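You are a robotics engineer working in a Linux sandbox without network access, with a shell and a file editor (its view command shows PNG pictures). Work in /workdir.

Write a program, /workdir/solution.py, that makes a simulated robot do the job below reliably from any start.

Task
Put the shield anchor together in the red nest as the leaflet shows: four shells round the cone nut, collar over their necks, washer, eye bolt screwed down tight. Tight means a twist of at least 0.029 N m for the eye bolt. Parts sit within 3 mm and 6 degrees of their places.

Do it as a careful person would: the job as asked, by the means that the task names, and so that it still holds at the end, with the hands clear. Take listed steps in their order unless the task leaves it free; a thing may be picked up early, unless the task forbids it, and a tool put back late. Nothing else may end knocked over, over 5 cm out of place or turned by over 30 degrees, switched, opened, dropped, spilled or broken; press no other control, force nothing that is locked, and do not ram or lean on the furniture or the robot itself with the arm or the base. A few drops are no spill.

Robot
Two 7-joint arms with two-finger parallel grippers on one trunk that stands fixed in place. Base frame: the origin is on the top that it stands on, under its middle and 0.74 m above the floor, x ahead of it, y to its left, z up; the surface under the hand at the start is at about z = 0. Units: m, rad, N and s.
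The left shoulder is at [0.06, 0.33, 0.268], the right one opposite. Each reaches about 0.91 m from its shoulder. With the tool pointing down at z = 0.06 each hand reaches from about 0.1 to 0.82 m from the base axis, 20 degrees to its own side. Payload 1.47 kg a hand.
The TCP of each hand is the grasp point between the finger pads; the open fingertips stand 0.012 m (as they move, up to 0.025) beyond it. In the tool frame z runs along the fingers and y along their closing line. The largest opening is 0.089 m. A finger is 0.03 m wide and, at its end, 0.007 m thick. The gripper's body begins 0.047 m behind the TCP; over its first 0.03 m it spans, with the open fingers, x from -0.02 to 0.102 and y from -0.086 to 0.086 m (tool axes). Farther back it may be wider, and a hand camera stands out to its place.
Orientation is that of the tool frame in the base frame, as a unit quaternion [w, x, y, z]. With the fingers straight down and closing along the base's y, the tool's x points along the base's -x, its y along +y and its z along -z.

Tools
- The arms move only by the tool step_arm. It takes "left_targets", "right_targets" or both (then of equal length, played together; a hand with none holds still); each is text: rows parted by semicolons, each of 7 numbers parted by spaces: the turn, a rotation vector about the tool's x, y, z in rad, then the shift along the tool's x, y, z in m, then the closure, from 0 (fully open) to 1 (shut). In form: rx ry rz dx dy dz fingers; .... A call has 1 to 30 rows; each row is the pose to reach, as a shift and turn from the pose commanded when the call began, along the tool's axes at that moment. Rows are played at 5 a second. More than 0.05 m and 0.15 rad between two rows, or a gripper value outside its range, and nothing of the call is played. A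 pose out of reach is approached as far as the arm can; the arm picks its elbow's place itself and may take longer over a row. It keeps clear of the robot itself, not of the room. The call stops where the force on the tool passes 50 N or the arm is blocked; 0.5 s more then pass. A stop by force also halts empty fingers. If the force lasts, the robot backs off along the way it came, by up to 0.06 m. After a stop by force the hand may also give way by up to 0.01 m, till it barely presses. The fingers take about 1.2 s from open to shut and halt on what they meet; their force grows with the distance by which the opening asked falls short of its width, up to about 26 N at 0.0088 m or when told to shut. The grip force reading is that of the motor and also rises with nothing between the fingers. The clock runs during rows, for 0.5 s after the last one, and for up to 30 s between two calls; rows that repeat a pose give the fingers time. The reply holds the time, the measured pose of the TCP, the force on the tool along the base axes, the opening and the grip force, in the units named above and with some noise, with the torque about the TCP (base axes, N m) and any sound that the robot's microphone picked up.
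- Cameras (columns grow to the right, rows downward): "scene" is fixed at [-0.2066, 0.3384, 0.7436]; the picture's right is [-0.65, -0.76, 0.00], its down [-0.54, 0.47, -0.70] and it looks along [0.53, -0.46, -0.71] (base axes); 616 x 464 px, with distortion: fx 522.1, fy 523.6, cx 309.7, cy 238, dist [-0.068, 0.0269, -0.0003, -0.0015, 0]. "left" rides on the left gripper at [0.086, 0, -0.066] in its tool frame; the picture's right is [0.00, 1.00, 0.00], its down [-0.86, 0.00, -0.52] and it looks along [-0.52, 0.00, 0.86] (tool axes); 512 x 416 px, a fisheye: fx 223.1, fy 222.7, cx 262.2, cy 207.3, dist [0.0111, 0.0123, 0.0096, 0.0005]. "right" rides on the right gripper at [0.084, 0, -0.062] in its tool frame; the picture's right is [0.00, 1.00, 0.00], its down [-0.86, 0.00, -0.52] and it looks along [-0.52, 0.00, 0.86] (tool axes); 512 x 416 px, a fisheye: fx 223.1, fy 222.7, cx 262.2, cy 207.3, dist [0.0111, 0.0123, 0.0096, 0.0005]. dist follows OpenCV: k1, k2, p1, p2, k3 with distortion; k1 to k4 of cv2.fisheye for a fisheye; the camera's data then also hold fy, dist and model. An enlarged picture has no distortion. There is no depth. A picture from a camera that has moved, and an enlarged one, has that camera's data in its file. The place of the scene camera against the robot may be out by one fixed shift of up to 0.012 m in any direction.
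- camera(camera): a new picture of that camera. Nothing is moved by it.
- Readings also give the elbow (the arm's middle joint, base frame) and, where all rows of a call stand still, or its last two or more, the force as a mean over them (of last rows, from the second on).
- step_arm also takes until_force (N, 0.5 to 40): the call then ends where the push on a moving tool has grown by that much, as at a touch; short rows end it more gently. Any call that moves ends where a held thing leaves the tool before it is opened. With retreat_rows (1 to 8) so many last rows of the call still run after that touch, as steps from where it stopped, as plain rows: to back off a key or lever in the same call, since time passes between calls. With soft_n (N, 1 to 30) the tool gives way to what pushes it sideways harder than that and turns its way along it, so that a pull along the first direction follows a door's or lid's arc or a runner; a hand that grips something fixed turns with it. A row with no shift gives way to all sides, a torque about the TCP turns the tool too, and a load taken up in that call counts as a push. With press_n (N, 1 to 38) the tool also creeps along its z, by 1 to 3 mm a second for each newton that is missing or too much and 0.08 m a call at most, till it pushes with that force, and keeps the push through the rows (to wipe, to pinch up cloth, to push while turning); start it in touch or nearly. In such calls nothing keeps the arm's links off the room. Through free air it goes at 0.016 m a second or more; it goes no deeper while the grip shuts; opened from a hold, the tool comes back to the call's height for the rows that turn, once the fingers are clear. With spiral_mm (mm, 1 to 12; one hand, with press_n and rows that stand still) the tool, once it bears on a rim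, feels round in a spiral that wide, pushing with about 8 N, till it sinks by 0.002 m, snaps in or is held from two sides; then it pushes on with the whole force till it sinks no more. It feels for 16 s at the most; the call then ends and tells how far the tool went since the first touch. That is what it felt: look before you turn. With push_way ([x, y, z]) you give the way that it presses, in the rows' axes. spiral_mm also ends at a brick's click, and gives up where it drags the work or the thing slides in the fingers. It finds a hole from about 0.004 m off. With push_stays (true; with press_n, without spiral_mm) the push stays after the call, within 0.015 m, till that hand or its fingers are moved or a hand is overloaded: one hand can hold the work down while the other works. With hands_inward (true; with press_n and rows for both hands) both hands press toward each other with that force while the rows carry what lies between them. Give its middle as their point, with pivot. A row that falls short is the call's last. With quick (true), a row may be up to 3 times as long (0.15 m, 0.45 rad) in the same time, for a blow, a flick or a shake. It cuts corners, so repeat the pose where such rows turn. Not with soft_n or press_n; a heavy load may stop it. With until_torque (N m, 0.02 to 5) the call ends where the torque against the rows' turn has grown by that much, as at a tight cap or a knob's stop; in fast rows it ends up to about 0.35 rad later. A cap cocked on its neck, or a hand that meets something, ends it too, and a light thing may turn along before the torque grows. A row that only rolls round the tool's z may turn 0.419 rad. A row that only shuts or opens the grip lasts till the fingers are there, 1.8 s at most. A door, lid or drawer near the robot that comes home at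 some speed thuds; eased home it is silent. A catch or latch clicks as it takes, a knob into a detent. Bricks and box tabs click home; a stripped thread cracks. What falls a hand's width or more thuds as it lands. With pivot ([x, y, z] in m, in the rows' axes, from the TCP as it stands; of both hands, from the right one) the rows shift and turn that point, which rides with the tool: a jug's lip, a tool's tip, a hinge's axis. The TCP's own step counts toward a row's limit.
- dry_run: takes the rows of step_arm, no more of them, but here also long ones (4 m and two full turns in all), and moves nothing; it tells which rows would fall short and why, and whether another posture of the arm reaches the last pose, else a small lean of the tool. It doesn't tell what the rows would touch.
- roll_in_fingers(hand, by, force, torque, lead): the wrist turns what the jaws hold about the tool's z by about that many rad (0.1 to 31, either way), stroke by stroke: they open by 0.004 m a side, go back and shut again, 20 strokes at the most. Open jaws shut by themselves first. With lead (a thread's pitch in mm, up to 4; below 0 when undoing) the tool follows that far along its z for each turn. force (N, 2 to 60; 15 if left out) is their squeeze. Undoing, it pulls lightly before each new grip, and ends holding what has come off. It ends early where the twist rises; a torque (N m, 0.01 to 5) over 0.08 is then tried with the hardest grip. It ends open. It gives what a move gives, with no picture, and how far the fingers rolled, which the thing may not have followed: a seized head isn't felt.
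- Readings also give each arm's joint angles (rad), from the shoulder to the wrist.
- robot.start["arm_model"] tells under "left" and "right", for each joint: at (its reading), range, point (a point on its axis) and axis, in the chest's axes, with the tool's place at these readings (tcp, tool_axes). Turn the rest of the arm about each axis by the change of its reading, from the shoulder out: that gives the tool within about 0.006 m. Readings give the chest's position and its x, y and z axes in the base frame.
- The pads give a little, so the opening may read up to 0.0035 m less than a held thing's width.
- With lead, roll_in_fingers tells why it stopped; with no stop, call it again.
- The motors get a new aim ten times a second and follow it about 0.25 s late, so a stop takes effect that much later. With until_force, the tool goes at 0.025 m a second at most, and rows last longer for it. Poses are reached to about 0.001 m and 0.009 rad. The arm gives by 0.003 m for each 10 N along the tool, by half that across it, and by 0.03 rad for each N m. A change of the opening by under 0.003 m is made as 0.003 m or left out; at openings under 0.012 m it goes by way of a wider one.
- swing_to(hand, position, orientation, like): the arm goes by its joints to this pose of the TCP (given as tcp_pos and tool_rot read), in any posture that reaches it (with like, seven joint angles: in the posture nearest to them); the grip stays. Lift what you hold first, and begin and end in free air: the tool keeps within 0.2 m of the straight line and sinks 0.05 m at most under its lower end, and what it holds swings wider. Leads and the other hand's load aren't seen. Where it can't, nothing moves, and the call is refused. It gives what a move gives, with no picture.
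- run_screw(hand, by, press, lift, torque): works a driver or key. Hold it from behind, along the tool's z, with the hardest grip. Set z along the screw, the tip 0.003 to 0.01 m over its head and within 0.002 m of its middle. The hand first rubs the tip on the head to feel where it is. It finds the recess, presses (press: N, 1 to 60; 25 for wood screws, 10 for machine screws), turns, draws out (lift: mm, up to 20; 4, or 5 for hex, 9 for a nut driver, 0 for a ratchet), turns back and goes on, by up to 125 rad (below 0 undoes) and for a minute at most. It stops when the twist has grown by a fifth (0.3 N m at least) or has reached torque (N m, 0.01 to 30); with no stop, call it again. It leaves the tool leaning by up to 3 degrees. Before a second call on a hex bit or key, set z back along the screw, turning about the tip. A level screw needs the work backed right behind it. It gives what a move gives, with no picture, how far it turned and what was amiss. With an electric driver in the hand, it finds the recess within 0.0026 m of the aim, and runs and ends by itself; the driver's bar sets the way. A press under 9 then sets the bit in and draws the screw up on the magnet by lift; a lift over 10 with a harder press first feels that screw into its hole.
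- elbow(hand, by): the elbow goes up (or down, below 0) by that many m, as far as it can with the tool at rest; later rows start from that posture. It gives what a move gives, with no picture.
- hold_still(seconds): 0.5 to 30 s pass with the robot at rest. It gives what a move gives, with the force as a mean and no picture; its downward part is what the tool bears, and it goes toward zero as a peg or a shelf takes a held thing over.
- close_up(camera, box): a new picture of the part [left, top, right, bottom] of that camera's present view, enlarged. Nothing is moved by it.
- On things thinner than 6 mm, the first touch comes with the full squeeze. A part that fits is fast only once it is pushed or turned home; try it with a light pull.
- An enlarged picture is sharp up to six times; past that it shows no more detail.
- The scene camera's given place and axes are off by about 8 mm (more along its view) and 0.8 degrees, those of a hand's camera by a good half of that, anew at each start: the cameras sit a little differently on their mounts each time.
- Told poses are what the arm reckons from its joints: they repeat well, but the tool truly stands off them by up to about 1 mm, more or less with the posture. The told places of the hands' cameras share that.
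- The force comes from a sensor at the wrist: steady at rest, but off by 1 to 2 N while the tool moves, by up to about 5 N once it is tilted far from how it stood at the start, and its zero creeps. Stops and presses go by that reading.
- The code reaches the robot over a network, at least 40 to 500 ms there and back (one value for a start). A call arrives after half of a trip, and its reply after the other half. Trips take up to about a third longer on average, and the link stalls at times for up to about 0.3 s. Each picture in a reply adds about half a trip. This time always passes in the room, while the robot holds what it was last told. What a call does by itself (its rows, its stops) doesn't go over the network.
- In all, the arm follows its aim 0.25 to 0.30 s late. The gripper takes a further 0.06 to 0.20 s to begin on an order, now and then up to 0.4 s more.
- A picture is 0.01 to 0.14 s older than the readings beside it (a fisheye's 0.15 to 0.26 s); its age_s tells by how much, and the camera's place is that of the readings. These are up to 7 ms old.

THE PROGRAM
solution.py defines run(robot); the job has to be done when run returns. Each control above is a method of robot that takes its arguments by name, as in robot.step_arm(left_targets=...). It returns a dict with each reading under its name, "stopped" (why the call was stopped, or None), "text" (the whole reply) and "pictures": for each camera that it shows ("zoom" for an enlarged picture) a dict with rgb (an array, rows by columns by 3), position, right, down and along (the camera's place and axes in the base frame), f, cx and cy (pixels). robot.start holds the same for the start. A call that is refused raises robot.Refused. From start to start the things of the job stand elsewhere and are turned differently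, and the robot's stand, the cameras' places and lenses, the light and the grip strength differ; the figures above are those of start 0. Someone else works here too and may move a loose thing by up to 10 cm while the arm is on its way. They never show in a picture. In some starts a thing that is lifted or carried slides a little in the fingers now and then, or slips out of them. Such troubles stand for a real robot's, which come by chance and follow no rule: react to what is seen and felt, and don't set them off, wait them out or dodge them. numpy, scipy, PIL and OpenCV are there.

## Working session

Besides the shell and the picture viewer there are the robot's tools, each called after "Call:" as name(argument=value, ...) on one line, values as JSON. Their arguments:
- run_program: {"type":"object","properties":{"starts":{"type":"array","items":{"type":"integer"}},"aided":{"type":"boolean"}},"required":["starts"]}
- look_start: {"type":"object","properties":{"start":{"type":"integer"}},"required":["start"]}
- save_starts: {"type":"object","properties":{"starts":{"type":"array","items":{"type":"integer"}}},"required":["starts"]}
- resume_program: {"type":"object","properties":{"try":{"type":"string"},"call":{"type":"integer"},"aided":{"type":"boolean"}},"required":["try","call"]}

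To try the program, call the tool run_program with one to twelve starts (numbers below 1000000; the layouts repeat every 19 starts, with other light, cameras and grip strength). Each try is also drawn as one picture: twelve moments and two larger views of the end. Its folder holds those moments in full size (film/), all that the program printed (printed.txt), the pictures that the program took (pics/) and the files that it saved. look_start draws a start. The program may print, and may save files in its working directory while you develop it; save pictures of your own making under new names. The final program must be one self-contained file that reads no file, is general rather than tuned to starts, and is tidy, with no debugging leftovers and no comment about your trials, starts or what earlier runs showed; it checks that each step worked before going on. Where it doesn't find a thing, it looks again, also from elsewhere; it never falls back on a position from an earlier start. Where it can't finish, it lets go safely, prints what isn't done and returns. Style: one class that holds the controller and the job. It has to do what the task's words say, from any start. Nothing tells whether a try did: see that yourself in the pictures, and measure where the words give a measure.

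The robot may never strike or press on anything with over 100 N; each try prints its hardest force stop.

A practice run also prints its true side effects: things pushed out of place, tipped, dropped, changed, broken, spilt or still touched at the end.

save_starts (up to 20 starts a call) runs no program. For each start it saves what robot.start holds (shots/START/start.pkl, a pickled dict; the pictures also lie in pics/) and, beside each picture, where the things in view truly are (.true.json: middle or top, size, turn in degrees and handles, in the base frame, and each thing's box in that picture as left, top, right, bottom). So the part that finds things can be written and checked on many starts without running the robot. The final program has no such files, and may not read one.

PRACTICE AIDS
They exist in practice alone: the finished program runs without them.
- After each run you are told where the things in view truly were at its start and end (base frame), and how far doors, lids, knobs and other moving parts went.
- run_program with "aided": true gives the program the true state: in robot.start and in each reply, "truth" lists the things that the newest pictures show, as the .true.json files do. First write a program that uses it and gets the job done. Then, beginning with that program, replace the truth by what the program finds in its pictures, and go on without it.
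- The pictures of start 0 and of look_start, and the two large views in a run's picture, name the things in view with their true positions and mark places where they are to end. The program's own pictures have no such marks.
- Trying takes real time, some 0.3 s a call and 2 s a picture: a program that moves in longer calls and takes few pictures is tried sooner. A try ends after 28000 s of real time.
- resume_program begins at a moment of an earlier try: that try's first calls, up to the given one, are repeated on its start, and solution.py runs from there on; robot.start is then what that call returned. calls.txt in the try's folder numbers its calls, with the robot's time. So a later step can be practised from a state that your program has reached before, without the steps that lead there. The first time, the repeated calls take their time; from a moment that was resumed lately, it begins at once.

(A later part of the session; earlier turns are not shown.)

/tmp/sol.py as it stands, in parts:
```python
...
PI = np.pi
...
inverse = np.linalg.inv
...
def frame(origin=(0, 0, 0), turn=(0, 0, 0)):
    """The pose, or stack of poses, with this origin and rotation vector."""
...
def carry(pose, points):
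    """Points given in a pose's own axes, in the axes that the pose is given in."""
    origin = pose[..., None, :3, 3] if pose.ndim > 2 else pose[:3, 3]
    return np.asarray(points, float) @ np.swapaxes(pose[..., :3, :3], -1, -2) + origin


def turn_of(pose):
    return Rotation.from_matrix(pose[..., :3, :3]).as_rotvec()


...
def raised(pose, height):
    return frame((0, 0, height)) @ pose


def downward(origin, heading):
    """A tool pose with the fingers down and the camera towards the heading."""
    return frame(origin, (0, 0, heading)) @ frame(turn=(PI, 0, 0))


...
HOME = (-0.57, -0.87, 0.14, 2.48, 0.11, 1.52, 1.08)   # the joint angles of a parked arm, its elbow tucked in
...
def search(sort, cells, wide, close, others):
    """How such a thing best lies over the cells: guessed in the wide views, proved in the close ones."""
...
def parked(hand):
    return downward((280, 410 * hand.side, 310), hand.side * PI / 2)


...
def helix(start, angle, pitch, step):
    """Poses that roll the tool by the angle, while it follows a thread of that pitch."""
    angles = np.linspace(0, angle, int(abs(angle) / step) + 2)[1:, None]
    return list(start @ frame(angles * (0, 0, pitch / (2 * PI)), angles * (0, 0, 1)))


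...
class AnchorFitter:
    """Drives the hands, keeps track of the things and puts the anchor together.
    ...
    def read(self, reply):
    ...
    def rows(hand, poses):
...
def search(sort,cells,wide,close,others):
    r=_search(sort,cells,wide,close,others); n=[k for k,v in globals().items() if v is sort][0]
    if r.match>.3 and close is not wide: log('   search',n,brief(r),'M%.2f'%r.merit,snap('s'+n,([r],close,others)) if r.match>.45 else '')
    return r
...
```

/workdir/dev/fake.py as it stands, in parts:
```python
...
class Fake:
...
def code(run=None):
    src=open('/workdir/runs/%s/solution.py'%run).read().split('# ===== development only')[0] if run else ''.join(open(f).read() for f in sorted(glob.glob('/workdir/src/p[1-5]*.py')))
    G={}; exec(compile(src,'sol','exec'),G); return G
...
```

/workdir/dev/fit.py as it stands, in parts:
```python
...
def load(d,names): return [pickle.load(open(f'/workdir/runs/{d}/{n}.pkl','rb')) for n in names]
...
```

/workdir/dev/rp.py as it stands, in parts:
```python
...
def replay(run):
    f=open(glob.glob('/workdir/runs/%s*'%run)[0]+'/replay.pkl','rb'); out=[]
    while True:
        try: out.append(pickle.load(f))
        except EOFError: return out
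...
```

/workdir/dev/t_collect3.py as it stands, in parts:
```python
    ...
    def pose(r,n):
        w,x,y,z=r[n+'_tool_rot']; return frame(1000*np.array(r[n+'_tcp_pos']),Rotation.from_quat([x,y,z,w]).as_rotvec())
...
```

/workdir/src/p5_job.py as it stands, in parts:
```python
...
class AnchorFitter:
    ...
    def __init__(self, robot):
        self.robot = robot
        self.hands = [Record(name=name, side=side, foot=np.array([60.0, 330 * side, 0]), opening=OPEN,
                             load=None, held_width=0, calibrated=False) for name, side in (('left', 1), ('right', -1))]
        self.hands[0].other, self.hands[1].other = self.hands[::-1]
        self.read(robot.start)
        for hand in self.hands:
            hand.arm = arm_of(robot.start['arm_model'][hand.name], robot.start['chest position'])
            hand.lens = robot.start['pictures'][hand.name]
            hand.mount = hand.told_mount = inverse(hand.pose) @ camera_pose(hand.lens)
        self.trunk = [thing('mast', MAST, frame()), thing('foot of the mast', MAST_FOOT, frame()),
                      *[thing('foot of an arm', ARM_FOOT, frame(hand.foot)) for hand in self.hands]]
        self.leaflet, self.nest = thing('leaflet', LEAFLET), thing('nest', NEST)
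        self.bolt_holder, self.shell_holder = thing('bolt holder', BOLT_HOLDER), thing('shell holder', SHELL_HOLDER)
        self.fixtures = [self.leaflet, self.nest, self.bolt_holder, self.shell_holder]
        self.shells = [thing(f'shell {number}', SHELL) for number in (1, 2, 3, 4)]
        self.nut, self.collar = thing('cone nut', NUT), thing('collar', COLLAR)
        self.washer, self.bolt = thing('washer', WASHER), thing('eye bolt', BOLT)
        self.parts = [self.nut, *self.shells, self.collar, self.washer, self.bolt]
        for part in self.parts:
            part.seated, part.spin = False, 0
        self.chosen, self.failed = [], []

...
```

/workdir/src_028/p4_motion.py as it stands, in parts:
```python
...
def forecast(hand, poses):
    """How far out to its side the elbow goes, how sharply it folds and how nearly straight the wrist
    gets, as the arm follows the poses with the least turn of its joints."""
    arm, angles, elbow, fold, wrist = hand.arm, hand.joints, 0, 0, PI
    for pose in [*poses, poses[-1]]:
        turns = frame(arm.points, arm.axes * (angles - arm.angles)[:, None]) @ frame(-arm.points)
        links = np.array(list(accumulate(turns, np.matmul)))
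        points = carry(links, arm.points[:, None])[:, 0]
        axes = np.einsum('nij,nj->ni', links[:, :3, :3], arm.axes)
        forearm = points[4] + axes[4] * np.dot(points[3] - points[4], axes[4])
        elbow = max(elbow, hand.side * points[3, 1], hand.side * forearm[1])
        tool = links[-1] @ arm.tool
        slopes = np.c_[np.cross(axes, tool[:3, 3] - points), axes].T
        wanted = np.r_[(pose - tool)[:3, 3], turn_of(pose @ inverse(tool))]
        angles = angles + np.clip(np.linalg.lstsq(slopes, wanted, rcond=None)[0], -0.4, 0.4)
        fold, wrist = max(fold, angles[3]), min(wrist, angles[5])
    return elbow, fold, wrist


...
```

```bash
cd /workdir; cat build.sh; cat dev/tail.py; echo ------; cat dev/hooks_resume.py; echo -----; cat dev/hooks_plain.py; echo ----; cat dev/fake.py; echo ----; cat lg.py; ls dev runs | head -120
```

```text
#!/bin/bash
# ./build.sh dev | final
cd /workdir; cat src/p[1-5]*.py > /tmp/sol.py
[ "$1" = dev ] && cat dev/tail.py >> /tmp/sol.py
python -m py_compile /tmp/sol.py && cp /tmp/sol.py solution.py && wc -l solution.py


# ===== development only =====
import os, sys, time, pickle, traceback
sys.path.insert(0,'/workdir')
np.set_printoptions(precision=1,suppress=True,linewidth=200)
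_LOG=[None]; _T=[0]; _N=[0]; _TRUTH={}; _CALLS=[0]
def log(*a):
    if _LOG[0] is None: _LOG[0]=open('log.txt','w',buffering=1)
    print('%5.0f #%d'%(_T[0],_CALLS[0]),*a,file=_LOG[0])
def deg(T): return np.r_[T[:3,3],np.degrees(turn_of(T))]
def brief(t):
    if t.pose is None: return 'None'
    z=t.pose[:3,2]; return '%s tilt(%.1f %.1f %+d) hd%.0f m%.2f/%d'%(t.pose[:3,3],*np.degrees(np.arcsin(z[:2])),round(z[2]),np.degrees(heading_of(t.pose[:,0] if abs(z[2])>.7 else z)),t.match,getattr(t,'seen',0))
class Proxy:
    def __init__(s,robot): s._r=robot; s.start=robot.start; s.Refused=robot.Refused; s._f=open('replay.pkl','wb'); s._dump('start',{},robot.start)
    def _dump(s,name,kw,r):
        r=dict(r)
        if r.get('pictures'): r['pictures']={k:dict(p,rgb=cv2.imencode('.png',np.ascontiguousarray(p['rgb']))[1]) for k,p in r['pictures'].items()}
        pickle.dump((name,kw,r),s._f); s._f.flush()
    def __getattr__(s,name):
        def call(**kw):
            _CALLS[0]+=1
            try: r=getattr(s._r,name)(**kw)
            except s.Refused as e: log('REFUSED',name,e); raise
            s._dump(name,kw,r); _T[0]=r.get('t',_T[0])
            if name=='dry_run' and 'fall short' in r['text']: log('   dry:',r['text'][:170])
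            elif r.get('stopped'): log('   stop:',str(r['stopped'])[:120])
            for k,v in r.items():
                if 'sound' in k or 'heard' in k: log('   SOUND',k,v)
            return r
        return call
def draw(view,things,others=()):
    im=np.ascontiguousarray((255*(view.lens['rgb'][:,:,::-1]/255.)**.75).astype(np.uint8))
    for i,t in enumerate(things):
        e=visible_edges(t,view,[*[o for o in things if o is not t],*others,*view.hands])
        if len(e):
            for u in edge_pixels(view,e,t.pose)[1]: cv2.circle(im,(int(u[0]*16),int(u[1]*16)),14,[(0,255,0),(255,255,0),(255,0,255)][min(i,1+i%2)],-1,cv2.LINE_AA,4)
    return im
_last=[None]; _fit=fit
def fit(things,views,reaches,others=()):
    r=_fit(things,views,reaches,others); _last[0]=(things,r or views,others); return r
def snap(tag,what=None):
    from mont import montage
    things,views,others=what or _last[0]; _N[0]+=1; os.makedirs('dbg',exist_ok=True)
    if views: montage([draw(v,things,others) for v in views],'dbg/%03d_%s.jpg'%(_N[0],tag.replace(' ','')),min(len(views),4),(512,512))
    return '[%d]'%_N[0]
def wrapm(name,after=None,before=None):
    f=getattr(AnchorFitter,name)
    def g(s,*a,**k):
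        if before: before(s,*a,**k)
        try: r=f(s,*a,**k)
        except RuntimeError as e:
            if not getattr(e,'told',0): log('TROUBLE in',name,':',e,snap('trouble') if name in('locate',) else ''); e.told=1
            raise
        if after: after(s,r,*a,**k)
        return r
    setattr(AnchorFitter,name,g)
_search=search
def search(sort,cells,wide,close,others):
    r=_search(sort,cells,wide,close,others); n=[k for k,v in globals().items() if v is sort][0]
    if r.match>.3 and close is not wide: log('   search',n,brief(r),'M%.2f'%r.merit,snap('s'+n,([r],close,others)) if r.match>.45 else '')
    return r
def _sv(s,r,*a):
    for t in s.fixtures+s.parts: log('  ',t.name,brief(t))
wrapm('survey',_sv,lambda s,w:log('survey for',w.name))
wrapm('calibrate',lambda s,r,h:log('  cal',h.name,'%.2f'%_last[0][0][0].match,deg(inverse(h.told_mount)@h.mount)))
_tr=[None]; _track=track
def track(item,beside,views,others):
    _track(item,beside,views,others); _tr[0]=([item,*beside],_last[0][1] if views else [],others)
_sa=search_aloft
def search_aloft(sort,fixture,views,others):
    r=_sa(sort,fixture,views,others); n=[k for k,v in globals().items() if v is sort][0]
    log('   aloft',n,fixture.name,len(views),brief(r),snap('a'+n,([r],_last[0][1],others)) if r.match>.45 else ''); return r
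_sh=search_in_hand
def search_in_hand(hand,views):
    r=_sh(hand,views); h=inverse(hand.pose)@r.pose
    log('  inhand',len(views),'mid',carry(h,SHELL.middle),'axis',h[:3,2].round(2).tolist(),'roll %.0f m%.2f'%(np.degrees(np.arctan2(h[1,0],h[2,0])),r.match),'was',carry(hand.hold,SHELL.middle),snap('inhand',([r],views,[]))); return r
wrapm('tuck_in',lambda s,r,h:getattr(h,'e0',0)>.52 and log('  TUCKED',h.name,h.e0,h.elbow),lambda s,h:setattr(h,'e0',abs(h.elbow[1])))
wrapm('locate',lambda s,r,h,p,*k:log('  locate',p.name,brief(_tr[0][0][0]),snap('loc'+p.name,_tr[0])))
wrapm('best',lambda s,r,*a:log('  NO PLAN') if r is None else log('  plan',r.hand.name,'cost %.2f gap %.1f elbow %.0f fold %.2f wrist %.2f open %.0f'%(r.cost,r.gap,r.elbow,r.fold,r.wrist,r.opening),getattr(r,'end',''),'polar',polar(r.hand,r.poses[-1])*(1,57.3,1,57.3,57.3,57.3)))
def _si(s,r,h,p,axes,slack):
    log('  sight',p.name,brief(p),'nest',brief(s.nest),('slid %s'%deg(inverse(h.hold)@inverse(h.pose)@p.pose) if h.load else ''),snap('sight'+p.name))
    log('      tops',*['%s/%.2f'%(top(t)-s.nest.pose[:3,3],t.match) for t in s.stack() if t is not p])
wrapm('sight',_si)
wrapm('feel',lambda s,r,h,g,*a:r and log('  touched; to go',g[:3,3]-h.pose[:3,3],'tcp z %.1f'%h.pose[2,3]))
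wrapm('take',lambda s,r,p:log('  took',p.part.name,p.end,p.hand.name,'FLIPPED'*int(p.hand.hold[0,2]<-.5),'w%.1f'%p.hand.width))
wrapm('drag_out',None,lambda s,p:log('DRAG',p.name))
wrapm('release',None,lambda s,h,r:log('  release',h.name,brief(h.load) if h.load else '','F',h.force))
wrapm('install',None,lambda s,p:log('INSTALL',p.name))
wrapm('turn_eye',lambda s,r,h,a,*k,**kw:log('  turned %.0f'%np.degrees(a),k,kw,'twist',r,'F',h.force))
wrapm('bolt_gap',lambda s,r,h:log('  GAP %.2f'%r))
wrapm('seam_turn',lambda s,r,h:log('  SEAMS %.1f'%np.degrees(r),snap('seam')))
wrapm('recover',None,lambda s,p,a:log('RECOVER',p.name,a))
wrapm('put_down',None,lambda s,h:log('PUT DOWN'))
_sd=seam_direction
def seam_direction(s,v):
    z=_sd(s,v); log('      seam %.1f %.2f'%(np.degrees(np.angle(z))/4%90,abs(z))); return z
for _n in ('believe','choose','travel','put_in','hand_over','check_seated','play','screw_down'): wrapm(_n)
exec(open('/workdir/dev/hooks.py').read())
def run(robot):
    t0=time.time()
    try: main(Proxy(robot))
    except Exception: log(traceback.format_exc()); print(traceback.format_exc()[-600:])
    print('t=%.0f real=%.0f cpu=%.0f'%(_T[0],time.time()-t0,time.process_time()))
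------
def main(robot):
    import glob
    from types import SimpleNamespace
    sys.path.insert(0,'/workdir/dev')
    now=robot.start
    for run,call in RESUME:
        f=open('/workdir/runs/%s/replay.pkl'%run,'rb'); first=pickle.load(f)[2]
        for k in range(call):
            r=pickle.load(f)[2]
            if 'left_tcp_pos' in r: last=r
        if norm(np.subtract(last['left_joint angles'],now['left_joint angles']))+norm(np.subtract(last['right_joint angles'],now['right_joint angles']))<.03 and abs(last['t']-now['t'])<8: break
    else: raise Exception('no such resume %s'%now['t'])
    first['pictures']={k:dict(p,rgb=cv2.imdecode(p['rgb'],1)) for k,p in first['pictures'].items()}
    robot.start=first; a=AnchorFitter(robot); a.read(now); log('RESUMED',run,call)
    n=max(k for k in [int(p.split('state')[-1][:-4]) for p in glob.glob('/workdir/runs/%s/state*.pkl'%run)] if k<=call)
    st=pickle.load(open('/workdir/runs/%s/state%d.pkl'%(run,n),'rb'))
    a.nest.pose=st['nest']
    for h in a.hands: h.mount=st[h.name]; h.calibrated=True; h.opening=h.width if h.width<88 else OPEN
    for p in a.parts:
        q=st[p.name]
        if q is not None and norm(q[:2,3]-a.nest.pose[:2,3])<5:
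            p.pose=q; p.seated=True; p.match=.8; p.spin=min(SPINS[::6],key=lambda s:abs(wrap(heading_of(q[:,0])-heading_of(a.nest.pose[:,0])-s)))
    def save(s,*k): pickle.dump({t.name:t.pose for t in a.fixtures+a.parts}|{h.name:h.mount for h in a.hands},open('state%d.pkl'%_CALLS[0],'wb'))
    wrapm('persist',None,save)
    a.draw_back(); a.run()
RESUME=[('026_start5',468),('026_start17',330),('026_start3',601),('026_start2',180),('026_start9',298),('026_start13',447),('026_start16',506)]
-----
def main(robot):
    a=AnchorFitter(robot)
    def save(s,*k): pickle.dump({t.name:t.pose for t in a.fixtures+a.parts}|{h.name:h.mount for h in a.hands}|{h.name+'told':h.told_mount for h in a.hands}|{h.name+'lens':h.lens for h in a.hands},open('state%d.pkl'%_CALLS[0],'wb'))
    wrapm('persist',None,save); a.run()
----
import sys,pickle,glob,json,cv2,time,copy,resource
sys.path.insert(0,'/workdir/dev'); sys.path.insert(0,'/workdir')
from rp import replay
import numpy as np
np.set_printoptions(precision=2,suppress=True,linewidth=200)
cv2.setNumThreads(1)
class Done(BaseException): pass
def dec(r):
    r=dict(r)
    if r.get('pictures'): r['pictures']={k:dict(p,rgb=cv2.imdecode(p['rgb'],1)) for k,p in r['pictures'].items()}
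    return r
class Fake:
    class Refused(Exception): pass
    def __init__(s,R): s.R=R; s.k=0; s.start=dec(R[0][2])
    def __getattr__(s,name):
        def call(**kw):
            s.k+=1
            if s.k>=len(s.R) or s.R[s.k][0]!=name: raise Done()
            return dec(s.R[s.k][2])
        return call
def code(run=None):
    src=open('/workdir/runs/%s/solution.py'%run).read().split('# ===== development only')[0] if run else ''.join(open(f).read() for f in sorted(glob.glob('/workdir/src/p[1-5]*.py')))
    G={}; exec(compile(src,'sol','exec'),G); return G
def rss(): return resource.getrusage(resource.RUSAGE_SELF).ru_maxrss//1024
----
import sys,re,glob
# lg.py run from_call to_call : condensed log
a,b=int(sys.argv[2]),int(sys.argv[3]); seated=set()
for l in open(glob.glob('/workdir/runs/%s*'%sys.argv[1])[0]+'/log.txt'):
    m=re.match(r'\s*\d+ #(\d+)\s+(.*)',l)
    if not m or not a<=int(m[1])<=b: continue
    s=re.sub(r'\s+',' ',m[2]).replace('[ ','[')
    if re.match(r'tops|leaflet|nest \[|bolt holder|shell holder|search|SOUND|stop: .*as much as|release \w+ F|RECOVER|survey|INSTALL|plan \w+ .* open 89 polar|seam ',s): continue
    if re.match(r'(cone nut|shell \d|collar|washer|eye bolt) \[',s):
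        n=re.match(r'[^\[]*',s)[0].strip()
        if n not in sys.argv[4:]: continue
    if s.startswith('aloft') and float(re.search(r' m(\d\.\d+)',s)[1])<.45: continue
    s=re.sub(r' nest \[.*?/\d+','',s)
    print('#'+m[1],s[:150])
dev:
__pycache__
base.py
cal_fing.py
cal_nest.py
cases.py
chroma.py
collect.py
common.py
fake.py
fit.py
hooks.py
hooks_drop.py
hooks_plain.py
hooks_resume.py
jt.py
lib.py
lint.py
m_fing.py
m_finger2.py
m_leaf.py
m_nest.py
m_nest2.py
m_paper.py
m_parts.py
m_pole.py
m_pole2.py
m_shell.py
m_top.py
nest.pkl
nest2.pkl
rp.py
showset.py
t_aloft.py
t_collect.py
t_collect2.py
t_collect3.py
t_cross.py
t_grip.py
t_held.py
t_held2.py
t_held3.py
t_held4.py
t_held5.py
t_held6.py
t_held7.py
t_held8.py
t_ik.py
t_ik2.py
t_ik3.py
t_ik4.py
t_ik5.py
t_mem.py
t_plan.py
t_proof.py
t_seam.py
t_seam2.py
t_search.py
t_slot.py
t_survey.py
t_touch.py
t_track.py
t_twin.py
t_w.py
t_w2.py
tail.py

runs:
002_start7
003_start7
004_start2
005_start2
006_start2
007_start2
008_start2
009_start2
010_start2
011_start2
012_start2
013_start2
014_start2
015_start0
015_start18
015_start5
016_start1
016_start2
016_start3
016_start4
016_start6
016_start7
016_start8
016_start9
017_start10
017_start11
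017_start12
017_start13
017_start14
017_start15
017_start16
017_start17
017_start9
018_start2
019_start2
019_start5
020_start0
020_start18
020_start2
020_start5
021_start2
022_start2
023_start0
023_start1
023_start10
023_start11
023_start12
023_start18
023_start3
023_start4
023_start6
023_start7
```

```bash
cd /workdir; diff src_028/p5_job.py src/p5_job.py; diff src_028/p3_vision.py src/p3_vision.py; diff src_028/p4_motion.py src/p4_motion.py; diff src_028/p2_models.py src/p2_models.py; cat dev/rp.py; cat st.py; ls runs/029_start111
```

```text
688,689c688,690
<         seams = 0
<         for twist in np.array([-3, -1, 1, 3]) * PI / 4:
---
>         seams, corner = 0, heading_of(self.nest.pose[:, 0]) + PI / 4
>         twists = wrap(corner - polar(hand, hand.pose)[1], PI / 2) + np.arange(-2, 3) * PI / 2
>         for twist in twists[abs(twists) < 2.5]:
696c697
<         return wrap(np.angle(seams) / 4 - heading_of(self.nest.pose[:, 0]) - PI / 4, PI / 2)
---
>         return wrap(np.angle(seams) / 4 - corner, PI / 2)
import pickle,glob,cv2,sys
def replay(run):
    f=open(glob.glob('/workdir/runs/%s*'%run)[0]+'/replay.pkl','rb'); out=[]
    while True:
        try: out.append(pickle.load(f))
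        except EOFError: return out
if __name__=='__main__':
    R=replay(sys.argv[1])
    for k in map(int,sys.argv[2:]):
        n,kw,r=R[k]; print(k,n,{a:b for a,b in kw.items() if 'targets' not in a},r['text'].replace('\n',' | ')[:900])
import sys,cv2,glob,numpy as np
# st.py run idx... : stack debug pictures into v/a.png
d=glob.glob('/workdir/runs/%s*'%sys.argv[1])[0]; tiles=[]
for k in sys.argv[2:]:
    im=cv2.imread(glob.glob('%s/dbg/%03d_*'%(d,int(k)))[0])
    tiles+=[im[r:r+512,c:c+512] for r in range(0,im.shape[0],512) for c in range(0,im.shape[1],512) if im[r:r+512,c:c+512].max()>30]
sys.path.insert(0,'/workdir'); from mont import montage
montage(tiles,'/workdir/v/a.png',min(len(tiles),4 if len(tiles)>6 or len(tiles)==4 else 3),(480,480))
calls.txt
dbg
film
film.png
log.txt
pics
printed.txt
replay.pkl
solution.py
state117.pkl
state159.pkl
state199.pkl
state368.pkl
state4.pkl
state73.pkl
```

```bash
cd /workdir; python lg.py 029_start111 368 470 collar | cut -c1-210 | head -70; echo; python lg.py 029_start112 290 345 collar | cut -c1-210 | head -40; echo; python lg.py 029_start102 240 290 | cut -c1-210 | head -40
```

```text
#368 sight shell 4 [214.5 95.3 18.7] tilt(0.0 -0.4 +1) hd3 m0.81/359 [34]
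#372 plan right cost 0.34 gap 28.4 elbow 320 fold 2.50 wrist 0.53 open 41 top polar [513.1 82.4 30. -26.2 -4. -8.3]
#375 locate collar [126.4 175.7 0.2] tilt(-0.1 -0.3 +1) hd-5 m0.89/176 [35]
#376 plan right cost 0.22 gap 28.3 elbow 253 fold 2.21 wrist 0.53 open 41 top polar [513.3 82.3 30. -27. -4.3 -8.4]
#383 locate collar [125.9 175.7 0.2] tilt(-0.1 0.7 +1) hd-5 m0.87/164 [36]
#390 took collar top right w26.4
#391 dry: right hand would fall short: row 1, 2, 3 (row 1: the arm would meet the other arm; short by 0.026 m and 0.0 rad; another posture of the arm reach
#392 dry: right hand would fall short: row 1, 2, 3, 4 (row 1: the arm would meet the other arm; short by 0.026 m and 0.0 rad; another posture of the arm re
#393 dry: right hand would fall short: row 1, 2, 3 (row 1: the arm would meet the other arm; short by 0.026 m and 0.0 rad; another posture of the arm reach
#394 dry: right hand would fall short: row 1, 2, 3, 4 (row 1: the arm would meet the other arm; short by 0.026 m and 0.0 rad; another posture of the arm re
#395 dry: right hand would fall short: row 1, 2 (row 1: the arm would meet the other arm; short by 0.026 m and 0.0 rad; another posture of the arm reaches 
#396 dry: right hand would fall short: row 1, 2 (row 1: the arm would meet the other arm; short by 0.026 m and 0.0 rad; another posture of the arm reaches 
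#397 dry: right hand would fall short: row 1, 2, 3, 4, 5, 6, 7, 8, 9, 10 (row 1: the arm would meet the other arm; short by 0.026 m and 0.0 rad; another po
#398 dry: right hand would fall short: row 1, 2 (row 1: the arm would meet the other arm; short by 0.026 m and 0.0 rad; another posture of the arm reaches 
#399 dry: right hand would fall short: row 1, 2 (row 1: the arm would meet the other arm; short by 0.026 m and 0.0 rad; another posture of the arm reaches 
#400 dry: right hand would fall short: row 1, 2 (row 1: the arm would meet the other arm; short by 0.026 m and 0.0 rad; another posture of the arm reaches 
#401 dry: right hand would fall short: row 1, 2, 3 (row 1: the arm would meet the other arm; short by 0.026 m and 0.0 rad; another posture of the arm reach
#402 dry: right hand would fall short: row 1, 2, 3 (row 1: the arm would meet the other arm; short by 0.026 m and 0.0 rad; another posture of the arm reach
#403 dry: right hand would fall short: row 1, 2, 3, 4 (row 1: the arm would meet the other arm; short by 0.026 m and 0.0 rad; another posture of the arm re
#403 plan right cost 0.77 gap 30.0 elbow 287 fold 2.37 wrist 0.64 open 0 polar [455.2 69.8 127.5 -39.8 -5.9 -7. ]
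#404 TROUBLE in travel : the right hand fell short of its goal 
#405 dry: right hand would fall short: row 1, 2, 3 (row 1: the arm would meet the other arm; short by 0.026 m and 0.0 rad; another posture of the arm reach
#406 dry: right hand would fall short: row 1, 2, 3, 4 (row 1: the arm would meet the other arm; short by 0.026 m and 0.0 rad; another posture of the arm re
#407 dry: right hand would fall short: row 1, 2, 3, 4 (row 1: the arm would meet the other arm; short by 0.026 m and 0.0 rad; another posture of the arm re
#408 dry: right hand would fall short: row 1, 2, 3, 4, 5, 6, 7, 8, 9, 10 (row 1: the arm would meet the other arm; short by 0.026 m and 0.0 rad; another po
#409 dry: right hand would fall short: row 1, 2 (row 1: the arm would meet the other arm; short by 0.026 m and 0.0 rad; another posture of the arm reaches 
#410 dry: right hand would fall short: row 1, 2 (row 1: the arm would meet the other arm; short by 0.026 m and 0.0 rad; another posture of the arm reaches 
#411 dry: right hand would fall short: row 1, 2 (row 1: the arm would meet the other arm; short by 0.026 m and 0.0 rad; another posture of the arm reaches 
#412 dry: right hand would fall short: row 1, 2, 3 (row 1: the arm would meet the other arm; short by 0.026 m and 0.0 rad; another posture of the arm reach
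#413 dry: right hand would fall short: row 1, 2, 3 (row 1: the arm would meet the other arm; short by 0.026 m and 0.0 rad; another posture of the arm reach
#414 dry: right hand would fall short: row 1, 2, 3 (row 1: the arm would meet the other arm; short by 0.026 m and 0.0 rad; another posture of the arm reach
#415 dry: right hand would fall short: row 1, 2, 3, 4 (row 1: the arm would meet the other arm; short by 0.026 m and 0.0 rad; another posture of the arm re
#416 dry: right hand would fall short: row 1, 2 (row 1: the arm would meet the other arm; short by 0.026 m and 0.0 rad; another posture of the arm reaches 
#417 dry: right hand would fall short: row 1, 2, 3, 4, 5, 6, 7, 8, 9, 10, 11, 12 (row 1: the arm would meet the other arm; short by 0.026 m and 0.0 rad; an
#417 plan right cost 0.88 gap 30.0 elbow 274 fold 2.26 wrist 0.73 open 0 polar [452.5 69.6 127.5 -84.7 -9.1 -0.9]
#418 TROUBLE in travel : the right hand fell short of its goal 
#419 dry: right hand would fall short: row 1, 2, 3, 4, 5, 6, 7, 8, 9, 10 (row 1: the arm would meet the other arm; short by 0.026 m and 0.0 rad; another po
#420 dry: right hand would fall short: row 1, 2 (row 1: the arm would meet the other arm; short by 0.026 m and 0.0 rad; another posture of the arm reaches 
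#421 dry: right hand would fall short: row 1, 2 (row 1: the arm would meet the other arm; short by 0.026 m and 0.0 rad; another posture of the arm reaches 
#422 dry: right hand would fall short: row 1, 2 (row 1: the arm would meet the other arm; short by 0.026 m and 0.0 rad; another posture of the arm reaches 
#423 dry: right hand would fall short: row 1, 2, 3 (row 1: the arm would meet the other arm; short by 0.026 m and 0.0 rad; another posture of the arm reach
#424 dry: right hand would fall short: row 1, 2, 3 (row 1: the arm would meet the other arm; short by 0.026 m and 0.0 rad; another posture of the arm reach
#425 dry: right hand would fall short: row 1, 2, 3, 4 (row 1: the arm would meet the other arm; short by 0.026 m and 0.0 rad; another posture of the arm re
#426 dry: right hand would fall short: row 1, 2, 3 (row 1: the arm would meet the other arm; short by 0.026 m and 0.0 rad; another posture of the arm reach
#427 dry: right hand would fall short: row 1, 2, 3, 4 (row 1: the arm would meet the other arm; short by 0.026 m and 0.0 rad; another posture of the arm re
#428 dry: right hand would fall short: row 1, 2, 3, 4 (row 1: the arm would meet the other arm; short by 0.026 m and 0.0 rad; another posture of the arm re
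#429 dry: right hand would fall short: row 1, 2 (row 1: the arm would meet the other arm; short by 0.026 m and 0.0 rad; another posture of the arm reaches 
#430 dry: right hand would fall short: row 1, 2, 3 (row 1: the arm would meet the other arm; short by 0.026 m and 0.0 rad; another posture of the arm reach
#431 dry: right hand would fall short: row 1, 2, 3, 4, 5, 6, 7, 8, 9, 10, 11, 12 (row 1: the arm would meet the other arm; short by 0.026 m and 0.0 rad; an
#432 dry: right hand would fall short: row 1, 2 (row 1: the arm would meet the other arm; short by 0.026 m and 0.0 rad; another posture of the arm reaches 
#432 plan right cost 0.91 gap 30.0 elbow 290 fold 2.40 wrist 0.57 open 0 polar [456.2 70.1 127.5 4.8 0.8 -9.1]
#433 TROUBLE in travel : the right hand fell short of its goal 
#433 PUT DOWN
#434 dry: right hand would fall short: row 1, 2 (row 1: the arm would meet the other arm; short by 0.026 m and 0.0 rad; another posture of the arm reaches 
#435 dry: right hand would fall short: row 1, 2 (row 1: the arm would meet the other arm; short by 0.026 m and 0.0 rad; another posture of the arm reaches 
#436 dry: right hand would fall short: row 1, 2 (row 1: the arm would meet the other arm; short by 0.026 m and 0.0 rad; another posture of the arm reaches 
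#437 dry: right hand would fall short: row 1, 2, 3 (row 1: the arm would meet the other arm; short by 0.026 m and 0.0 rad; another posture of the arm reach
#438 dry: right hand would fall short: row 1, 2 (row 1: the arm would meet the other arm; short by 0.026 m and 0.0 rad; another posture of the arm reaches 
#439 dry: right hand would fall short: row 1, 2, 3 (row 1: the arm would meet the other arm; short by 0.026 m and 0.0 rad; another posture of the arm reach
#440 dry: right hand would fall short: row 1, 2 (row 1: the arm would meet the other arm; short by 0.026 m and 0.0 rad; another posture of the arm reaches 
#441 dry: right hand would fall short: row 1, 2 (row 1: the arm would meet the other arm; short by 0.026 m and 0.0 rad; another posture of the arm reaches 
#442 dry: right hand would fall short: row 1 (row 1: the arm would meet the other arm; short by 0.026 m and 0.0 rad; another posture of the arm reaches the
#443 dry: right hand would fall short: row 1, 2 (row 1: the arm would meet the other arm; short by 0.026 m and 0.0 rad; another posture of the arm reaches 
#444 dry: right hand would fall short: row 1, 2 (row 1: the arm would meet the other arm; short by 0.026 m and 0.0 rad; another posture of the arm reaches 
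#445 dry: right hand would fall short: row 1, 2, 3 (row 1: the arm would meet the other arm; short by 0.026 m and 0.0 rad; another posture of the arm reach
#446 dry: right hand would fall short: row 1, 2 (row 1: the arm would meet the other arm; short by 0.026 m and 0.0 rad; another posture of the arm reaches 
#447 dry: right hand would fall short: row 1, 2 (row 1: the arm would meet the other arm; short by 0.026 m and 0.0 rad; another posture of the arm reaches 
#448 dry: right hand would fall short: row 1, 2 (row 1: the arm would meet the other arm; short by 0.026 m and 0.0 rad; another posture of the arm reaches 
#449 dry: right hand would fall short: row 1 (row 1: the arm would meet the other arm; short by 0.007 m and 0.0 rad; another posture of the arm reaches the
#450 dry: right hand would fall short: row 1 (row 1: the arm would meet the other arm; short by 0.007 m and 0.0 rad; another posture of the arm reaches the

#296 collar [55.1 90.3 -0.2] tilt(0.1 0.1 +1) hd0 m0.79/0
#299 plan right cost 0.25 gap 24.5 elbow 320 fold 2.51 wrist 0.55 open 41 top polar [420.4 90.7 28.6 -0.4 -0. 0. ]
#302 locate collar [55.4 89.1 -0.3] tilt(-0.0 1.0 +1) hd-1 m0.79/170 [29]
#303 plan right cost 0.16 gap 24.7 elbow 293 fold 2.42 wrist 0.55 open 41 top polar [419.2 90.6 28.5 -1.8 -0. 0. ]
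#310 locate collar [55.5 88.2 -0.2] tilt(-0.4 0.9 +1) hd-1 m0.83/164 [30]
#317 took collar top right w26.4
#318 dry: right hand would fall short: row 2, 3, 4, 5, 6, 7, 8, 9, 10, 11 (row 2: the arm would meet the other arm; short by 0.021 m and 0.087 rad; another
#319 dry: right hand would fall short: row 2, 3, 4, 5, 6, 7, 8, 9, 10, 11, 12, 13 (row 2: the arm would meet the other arm; short by 0.014 m and 0.0 rad; a
#320 dry: right hand would fall short: row 2, 3, 4, 5, 6, 7, 8, 9, 10, 11, 12 (row 2: the arm would meet the other arm; short by 0.014 m and 0.0 rad; anoth
#321 dry: right hand would fall short: row 2, 3, 4, 5, 6, 7, 8, 9, 10, 11 (row 2: the arm would meet the other arm; short by 0.014 m and 0.0 rad; another p
#322 dry: right hand would fall short: row 2, 3, 4, 5, 6, 7, 8, 9 (row 2: the arm would meet the other arm; short by 0.022 m and 0.087 rad; another posture
#323 dry: right hand would fall short: row 2, 3, 4, 5, 6, 7, 8, 9, 10, 11, 12, 13 (row 2: the arm would meet the other arm; short by 0.02 m and 0.087 rad; 
#324 dry: right hand would fall short: row 2, 3, 4, 5, 6, 7, 8, 9, 10, 11 (row 2: the arm would meet the other arm; short by 0.014 m and 0.0 rad; another p
#325 dry: right hand would fall short: row 2, 3, 4, 5, 6, 7, 8, 9, 10 (row 2: the arm would meet the other arm; short by 0.022 m and 0.087 rad; another pos
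#326 dry: right hand would fall short: row 2, 3, 4, 5, 6, 7, 8, 9, 10, 11 (row 2: the arm would meet the other arm; short by 0.014 m and 0.0 rad; another p
#327 dry: right hand would fall short: row 2, 3, 4, 5, 6, 7, 8, 9, 10 (row 2: the arm would meet the other arm; short by 0.02 m and 0.087 rad; another post
#327 NO PLAN
#327 TROUBLE in choose : no hand has a clear way there 
#328 dry: right hand would fall short: row 2, 3, 4, 5, 6, 7, 8, 9, 10, 11 (row 2: the arm would meet the other arm; short by 0.021 m and 0.087 rad; another
#329 dry: right hand would fall short: row 2, 3, 4, 5, 6, 7, 8, 9, 10, 11, 12, 13 (row 2: the arm would meet the other arm; short by 0.014 m and 0.0 rad; a
#330 dry: right hand would fall short: row 2, 3, 4, 5, 6, 7, 8, 9, 10, 11, 12 (row 2: the arm would meet the other arm; short by 0.014 m and 0.0 rad; anoth
#331 dry: right hand would fall short: row 2, 3, 4, 5, 6, 7, 8, 9, 10, 11 (row 2: the arm would meet the other arm; short by 0.014 m and 0.0 rad; another p
#332 dry: right hand would fall short: row 2, 3, 4, 5, 6, 7, 8, 9 (row 2: the arm would meet the other arm; short by 0.022 m and 0.087 rad; another posture
#333 dry: right hand would fall short: row 2, 3, 4, 5, 6, 7, 8, 9, 10, 11, 12, 13 (row 2: the arm would meet the other arm; short by 0.02 m and 0.087 rad; 
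#334 dry: right hand would fall short: row 2, 3, 4, 5, 6, 7, 8, 9, 10, 11 (row 2: the arm would meet the other arm; short by 0.014 m and 0.0 rad; another p
#335 dry: right hand would fall short: row 2, 3, 4, 5, 6, 7, 8, 9, 10 (row 2: the arm would meet the other arm; short by 0.022 m and 0.087 rad; another pos
#336 dry: right hand would fall short: row 2, 3, 4, 5, 6, 7, 8, 9, 10, 11 (row 2: the arm would meet the other arm; short by 0.014 m and 0.0 rad; another p
#337 dry: right hand would fall short: row 2, 3, 4, 5, 6, 7, 8, 9, 10 (row 2: the arm would meet the other arm; short by 0.02 m and 0.087 rad; another post
#337 NO PLAN
#337 TROUBLE in choose : no hand has a clear way there 
#337 PUT DOWN
#338 plan right cost 1.12 gap 28.5 elbow 294 fold 2.33 wrist 0.68 open 0 polar [509.9 48.2 26.8 90. -0. -0. ]
#341 touched; to go [-0.8 -0.1 -2.9] tcp z 26.7
#341 release right [400.9 50. -0.1] tilt(-0.1 0.3 +1) hd48 m0.79/0 F [-0.2 0.6 0.7]

#243 sight shell 4 [314.6 94.7 17.5] tilt(-0.3 0.2 +1) hd-2 m0.86/351 [26]
#247 dry: right hand would fall short: row 13 (row 13: the arm would meet the other arm; short by 0.004 m and 0.017 rad; another posture of the arm reaches
#248 plan right cost 0.47 gap 25.6 elbow 294 fold 2.48 wrist 0.80 open 41 top polar [522.3 80.2 29.2 -68.7 8.5 3.3]
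#251 locate collar [153.4 183.5 -0.5] tilt(1.1 -0.2 +1) hd14 m0.89/165 [27]
#252 plan right cost 0.42 gap 28.2 elbow 221 fold 1.91 wrist 0.96 open 41 top polar [520.4 80. 29.3 -66.1 9.4 3.7]
#259 locate collar [152.9 183. -0.5] tilt(0.9 0.1 +1) hd16 m0.89/157 [28]
#266 took collar top right w26.4
#267 dry: right hand would fall short: row 1, 2 (row 1: the arm would meet the other arm; short by 0.004 m and 0.0 rad; another posture of the arm reaches 
#268 dry: right hand would fall short: row 1, 2 (row 1: the arm would meet the other arm; short by 0.004 m and 0.0 rad; another posture of the arm reaches 
#269 dry: right hand would fall short: row 1, 2 (row 1: the arm would meet the other arm; short by 0.004 m and 0.0 rad; another posture of the arm reaches 
#270 dry: right hand would fall short: row 1, 2 (row 1: the arm would meet the other arm; short by 0.004 m and 0.0 rad; another posture of the arm reaches 
#271 dry: right hand would fall short: row 1, 2 (row 1: the arm would meet the other arm; short by 0.004 m and 0.0 rad; another posture of the arm reaches 
#272 dry: right hand would fall short: row 1, 2 (row 1: the arm would meet the other arm; short by 0.004 m and 0.0 rad; another posture of the arm reaches 
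#273 dry: right hand would fall short: row 1, 2 (row 1: the arm would meet the other arm; short by 0.004 m and 0.0 rad; another posture of the arm reaches 
#274 dry: right hand would fall short: row 1, 2 (row 1: the arm would meet the other arm; short by 0.004 m and 0.0 rad; another posture of the arm reaches 
#275 dry: right hand would fall short: row 1, 2 (row 1: the arm would meet the other arm; short by 0.004 m and 0.0 rad; another posture of the arm reaches 
#276 dry: right hand would fall short: row 1, 2 (row 1: the arm would meet the other arm; short by 0.004 m and 0.0 rad; another posture of the arm reaches 
#277 dry: right hand would fall short: row 1, 2 (row 1: the arm would meet the other arm; short by 0.004 m and 0.0 rad; another posture of the arm reaches 
#278 dry: right hand would fall short: row 1 (row 1: the arm would meet the other arm; short by 0.004 m and 0.0 rad; another posture of the arm reaches the
#279 dry: right hand would fall short: row 1 (row 1: the arm would meet the other arm; short by 0.004 m and 0.0 rad; another posture of the arm reaches the
#280 dry: right hand would fall short: row 1, 2 (row 1: the arm would meet the other arm; short by 0.004 m and 0.0 rad; another posture of the arm reaches 
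#280 plan right cost 0.65 gap 30.0 elbow 314 fold 2.02 wrist 1.02 open 0 polar [494.1 59.6 127.1 -74.7 8.8 2.4]
#281 TROUBLE in travel : the right hand fell short of its goal 
#282 dry: right hand would fall short: row 1 (row 1: the arm would meet the other arm; short by 0.031 m and 0.0 rad; another posture of the arm reaches the
#283 dry: right hand would fall short: row 1 (row 1: the arm would meet the other arm; short by 0.031 m and 0.0 rad; another posture of the arm reaches the
#284 dry: right hand would fall short: row 1 (row 1: the arm would meet the other arm; short by 0.031 m and 0.0 rad; another posture of the arm reaches the
#285 dry: right hand would fall short: row 1 (row 1: the arm would meet the other arm; short by 0.031 m and 0.0 rad; another posture of the arm reaches the
#286 dry: right hand would fall short: row 1, 2 (row 1: the arm would meet the other arm; short by 0.031 m and 0.0 rad; another posture of the arm reaches 
#287 dry: right hand would fall short: row 1, 2 (row 1: the arm would meet the other arm; short by 0.031 m and 0.0 rad; another posture of the arm reaches 
#288 dry: right hand would fall short: row 1, 2 (row 1: the arm would meet the other arm; short by 0.031 m and 0.0 rad; another posture of the arm reaches 
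#289 dry: right hand would fall short: row 1 (row 1: the arm would meet the other arm; short by 0.031 m and 0.0 rad; another posture of the arm reaches the
#290 dry: right hand would fall short: row 1 (row 1: the arm would meet the other arm; short by 0.031 m and 0.0 rad; another posture of the arm reaches the
```

```bash
cd /workdir; cat > dev/t_away.py <<'EOF'
from fake import *
G=code(); globals().update(G)
R=replay('029_start111'); a=AnchorFitter(Fake(R))
def fk(hand,angles):
    arm=hand.arm
    turns = frame(arm.points, arm.axes * (angles - arm.angles)[:, None]) @ frame(-arm.points)
    links = np.array(list(accumulate(turns, np.matmul)))
    points = carry(links, arm.points[:, None])[:, 0]
    axes = np.einsum('nij,nj->ni', links[:, :3, :3], arm.axes)
    return points,axes,links[-1]@arm.tool
def ik(hand,angles,pose,push):
    for _ in range(60):
        p,ax,tool=fk(hand,angles)
        J=np.c_[np.cross(ax, tool[:3, 3] - p), ax].T
        w=np.r_[(pose - tool)[:3, 3], turn_of(pose @ inverse(tool))]
        n=np.linalg.svd(J)[2][-1]; n*=np.sign(n[0])
        angles=angles+np.clip(np.linalg.lstsq(J,w,rcond=None)[0],-.2,.2)+n*np.clip(push-angles[0],-.1,.1)
    return angles
for h in a.hands:
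    print(h.name, R[0][2]['arm_model'][h.name]['range'])
    p,ax,t=fk(h,np.array(HOME)); print(p,t[:3,3])
    for j0 in (-1.2,-0.9,-.57,-.2,0.2,0.5,0.8,1.1):
        q=ik(h,np.array(HOME),parked(h),j0); p,ax,t=fk(h,q); print(j0,q,'elbow',p[3],'fore',p[4],'wrist',p[5],t[:3,3])
for k in (389,390):
    r=R[k][2]; print({x:r[x] for x in r if 'joint' in x or 'elbow' in x or 'tcp' in x})
EOF
cd dev; python t_away.py
```

```text
left [[-3.05433, 3.05433], [-2.02458, 2.05949], [-3.05433, 3.05433], [-0.05236, 3.15905], [-3.05433, 3.05433], [-1.65806, 3.10669], [-3.05433, 3.05433]]
[[  60.    330.    268.  ]
 [  60.    330.    268.  ]
 [-128.5   209.18  456.95]
 [ -96.38  221.1   496.73]
 [ 213.28  374.55  558.65]
 [ 213.28  374.55  558.65]
 [ 281.32  409.96  462.18]] [282.45 410.01 312.38]
-1.2 [-1.2  -1.04  0.49  2.46  0.42  1.66  0.67] elbow [ -0.17 107.58 456.52] fore [232.67 350.48 556.79] wrist [232.67 350.48 556.79] [280. 410. 310.]
-0.9 [-0.9  -0.93  0.34  2.48  0.27  1.57  0.88] elbow [-54.6  157.78 482.11] fore [221.56 361.34 556.79] wrist [221.56 361.34 556.79] [280. 410. 310.]
-0.57 [-0.57 -0.87  0.14  2.49  0.11  1.52  1.09] elbow [-97.01 220.72 496.12] fore [212.69 374.59 556.79] wrist [212.69 374.59 556.79] [280. 410. 310.]
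-0.2 [-0.2  -0.87 -0.09  2.49 -0.07  1.52  1.31] elbow [-126.77  297.22  497.51] fore [206.43 390.69 556.79] wrist [206.43 390.69 556.79] [280. 410. 310.]
0.2 [ 0.2  -0.93 -0.34  2.48 -0.27  1.57  1.57] elbow [-138.46  387.87  482.23] fore [203.93 409.74 556.79] wrist [203.93 409.74 556.79] [280. 410. 310.]
0.5 [ 0.5  -1.04 -0.49  2.46 -0.42  1.66  1.77] elbow [-129.14  461.28  456.74] fore [205.46 425.2  556.79] wrist [205.46 425.2  556.79] [280. 410. 310.]
0.8 [ 0.8  -1.19 -0.59  2.43 -0.56  1.79  1.99] elbow [-97.61 534.17 416.69] fore [210.59 441.12 556.79] wrist [210.59 441.12 556.79] [280. 410. 310.]
1.1 [ 1.1  -1.39 -0.63  2.4  -0.68  1.98  2.22] elbow [-39.66 593.61 363.96] fore [219.63 456.29 556.79] wrist [219.63 456.29 556.79] [280. 410. 310.]
right [[-3.05433, 3.05433], [-2.02458, 2.05949], [-3.05433, 3.05433], [-0.05236, 3.15905], [-3.05433, 3.05433], [-1.65806, 3.10669], [-3.05433, 3.05433]]
[[  60.   -330.    268.  ]
 [  60.   -330.    268.  ]
 [-128.56 -209.11  456.93]
 [ -96.41 -221.09  496.69]
 [ 213.3  -374.49  558.65]
 [ 213.3  -374.49  558.65]
 [ 281.28 -410.    462.18]] [ 282.35 -410.12  312.38]
-1.2 [-1.2  -1.04  0.49  2.46  0.42  1.66  0.67] elbow [  -0.15 -107.59  456.51] fore [ 232.84 -350.38  556.8 ] wrist [ 232.84 -350.38  556.8 ] [ 280. -410.  310.]
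-0.9 [-0.9  -0.93  0.34  2.48  0.27  1.57  0.88] elbow [ -54.57 -157.8   482.11] fore [ 221.72 -361.22  556.8 ] wrist [ 221.72 -361.22  556.8 ] [ 280. -410.  310.]
-0.57 [-0.57 -0.87  0.14  2.49  0.11  1.52  1.09] elbow [ -96.97 -220.74  496.13] fore [ 212.84 -374.46  556.8 ] wrist [ 212.84 -374.46  556.8 ] [ 280. -410.  310.]
-0.2 [-0.2  -0.87 -0.09  2.49 -0.07  1.52  1.31] elbow [-126.71 -297.23  497.53] fore [ 206.56 -390.54  556.8 ] wrist [ 206.56 -390.54  556.8 ] [ 280. -410.  310.]
0.2 [ 0.2  -0.93 -0.33  2.48 -0.27  1.57  1.57] elbow [-138.4  -387.86  482.27] fore [ 204.04 -409.58  556.8 ] wrist [ 204.04 -409.58  556.8 ] [ 280. -410.  310.]
0.5 [ 0.5  -1.04 -0.49  2.46 -0.42  1.66  1.77] elbow [-129.08 -461.25  456.79] fore [ 205.55 -425.03  556.8 ] wrist [ 205.55 -425.03  556.8 ] [ 280. -410.  310.]
0.8 [ 0.8  -1.19 -0.59  2.43 -0.56  1.79  1.99] elbow [ -97.57 -534.13  416.75] fore [ 210.65 -440.96  556.8 ] wrist [ 210.65 -440.96  556.8 ] [ 280. -410.  310.]
1.1 [ 1.1  -1.38 -0.63  2.4  -0.68  1.98  2.22] elbow [ -39.63 -593.58  364.03] fore [ 219.67 -456.13  556.8 ] wrist [ 219.67 -456.13  556.8 ] [ 280. -410.  310.]
{'left_tcp_pos': [0.2803, 0.4102, 0.3091], 'left_joint angles': [-0.489, -0.864, 0.087, 2.491, 0.068, 1.515, 1.127], 'left_elbow': [-0.105, 0.2369, 0.4981], 'right_tcp_pos': [0.125, 0.1742, 0.0624], 'right_joint angles': [0.74, 0.415, 0.726, 2.185, -0.654, 0.588, 0.979], 'right_elbow': [0.15, -0.1999, 0.5201], "right joints allow a turn about the tool's z of": [2.269, -4.363]}
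{'left_tcp_pos': [0.2803, 0.4102, 0.3091], 'left_joint angles': [-0.489, -0.864, 0.087, 2.491, 0.068, 1.515, 1.127], 'left_elbow': [-0.105, 0.2369, 0.4981], 'right_tcp_pos': [0.1185, 0.1624, 0.144], 'right_joint angles': [0.578, 0.168, 0.916, 2.211, -0.328, 0.709, 0.75], 'right_elbow': [0.1052, -0.2511, 0.5519], "right joints allow a turn about the tool's z of": [0.0, 0.0]}
```

```bash
cd /workdir; cat > dev/hooks_exp1.py <<'EOF'
def main(robot):
    now=robot.start
    first=pickle.load(open('/workdir/runs/029_start111/replay.pkl','rb'))[2]
    first['pictures']={k:dict(p,rgb=cv2.imdecode(p['rgb'],1)) for k,p in first['pictures'].items()}
    robot.start=first; a=AnchorFitter(robot); a.read(now)
    L,R=a.hands; R.opening=0
    def dry(tag,poses):
        t=robot._r.dry_run(**a.rows(R,poses))['text']; m=re.search(r'fall short: row ([\d, ]+)\(([^;]*)',t)
        print(tag, m.groups() if m else 'ok')
    def tests():
        print('elbow',L.elbow,'tcp',R.pose[:3,3])
        dry(' lift',[raised(R.pose,10*k) for k in range(1,15)])
        for tw in (-1.5,1.5): dry(' twist %.1f'%tw,helix(R.pose,tw,0,.15))
        dry(' out',[frame((10*k,-8*k,0))@R.pose for k in range(1,15)])
        dry(' in',[frame((0,10*k,0))@R.pose for k in range(1,15)])
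    tests()
    for like in ([-0.2,-0.87,-0.09,2.49,-0.07,1.52,1.31],[0.2,-0.93,-0.34,2.48,-0.27,1.57,1.57],[0.5,-1.04,-0.49,2.46,-0.42,1.66,1.77]):
        goal=parked(L); turn=np.roll(Rotation.from_matrix(goal[:3,:3]).as_quat(),1)
        try: a.read(robot.swing_to(hand='left',position=list(goal[:3,3]/1000),orientation=list(turn),like=like))
        except robot.Refused as e: print('refused',e)
        tests()
    goal=downward((430,400,330),PI/2); turn=np.roll(Rotation.from_matrix(goal[:3,:3]).as_quat(),1)
    a.read(robot.swing_to(hand='left',position=list(goal[:3,3]/1000),orientation=list(turn),like=[0,-.3,0,2.1,0,1.3,1.3])); tests()
EOF
cp dev/hooks_exp1.py dev/hooks.py; ./build.sh dev; sed -n '388,392p;315,319p' runs/029_start111/calls.txt | cut -c1-120
```

```text
1819 solution.py
315 526.8 s close_up
316 527.0 s close_up
317 527.2 s close_up
318 527.5 s close_up
319 537.4 s close_up
388 664.5 s step_arm
389 666.8 s step_arm
390 668.3 s step_arm
391 668.4 s dry_run
392 668.6 s dry_run
```

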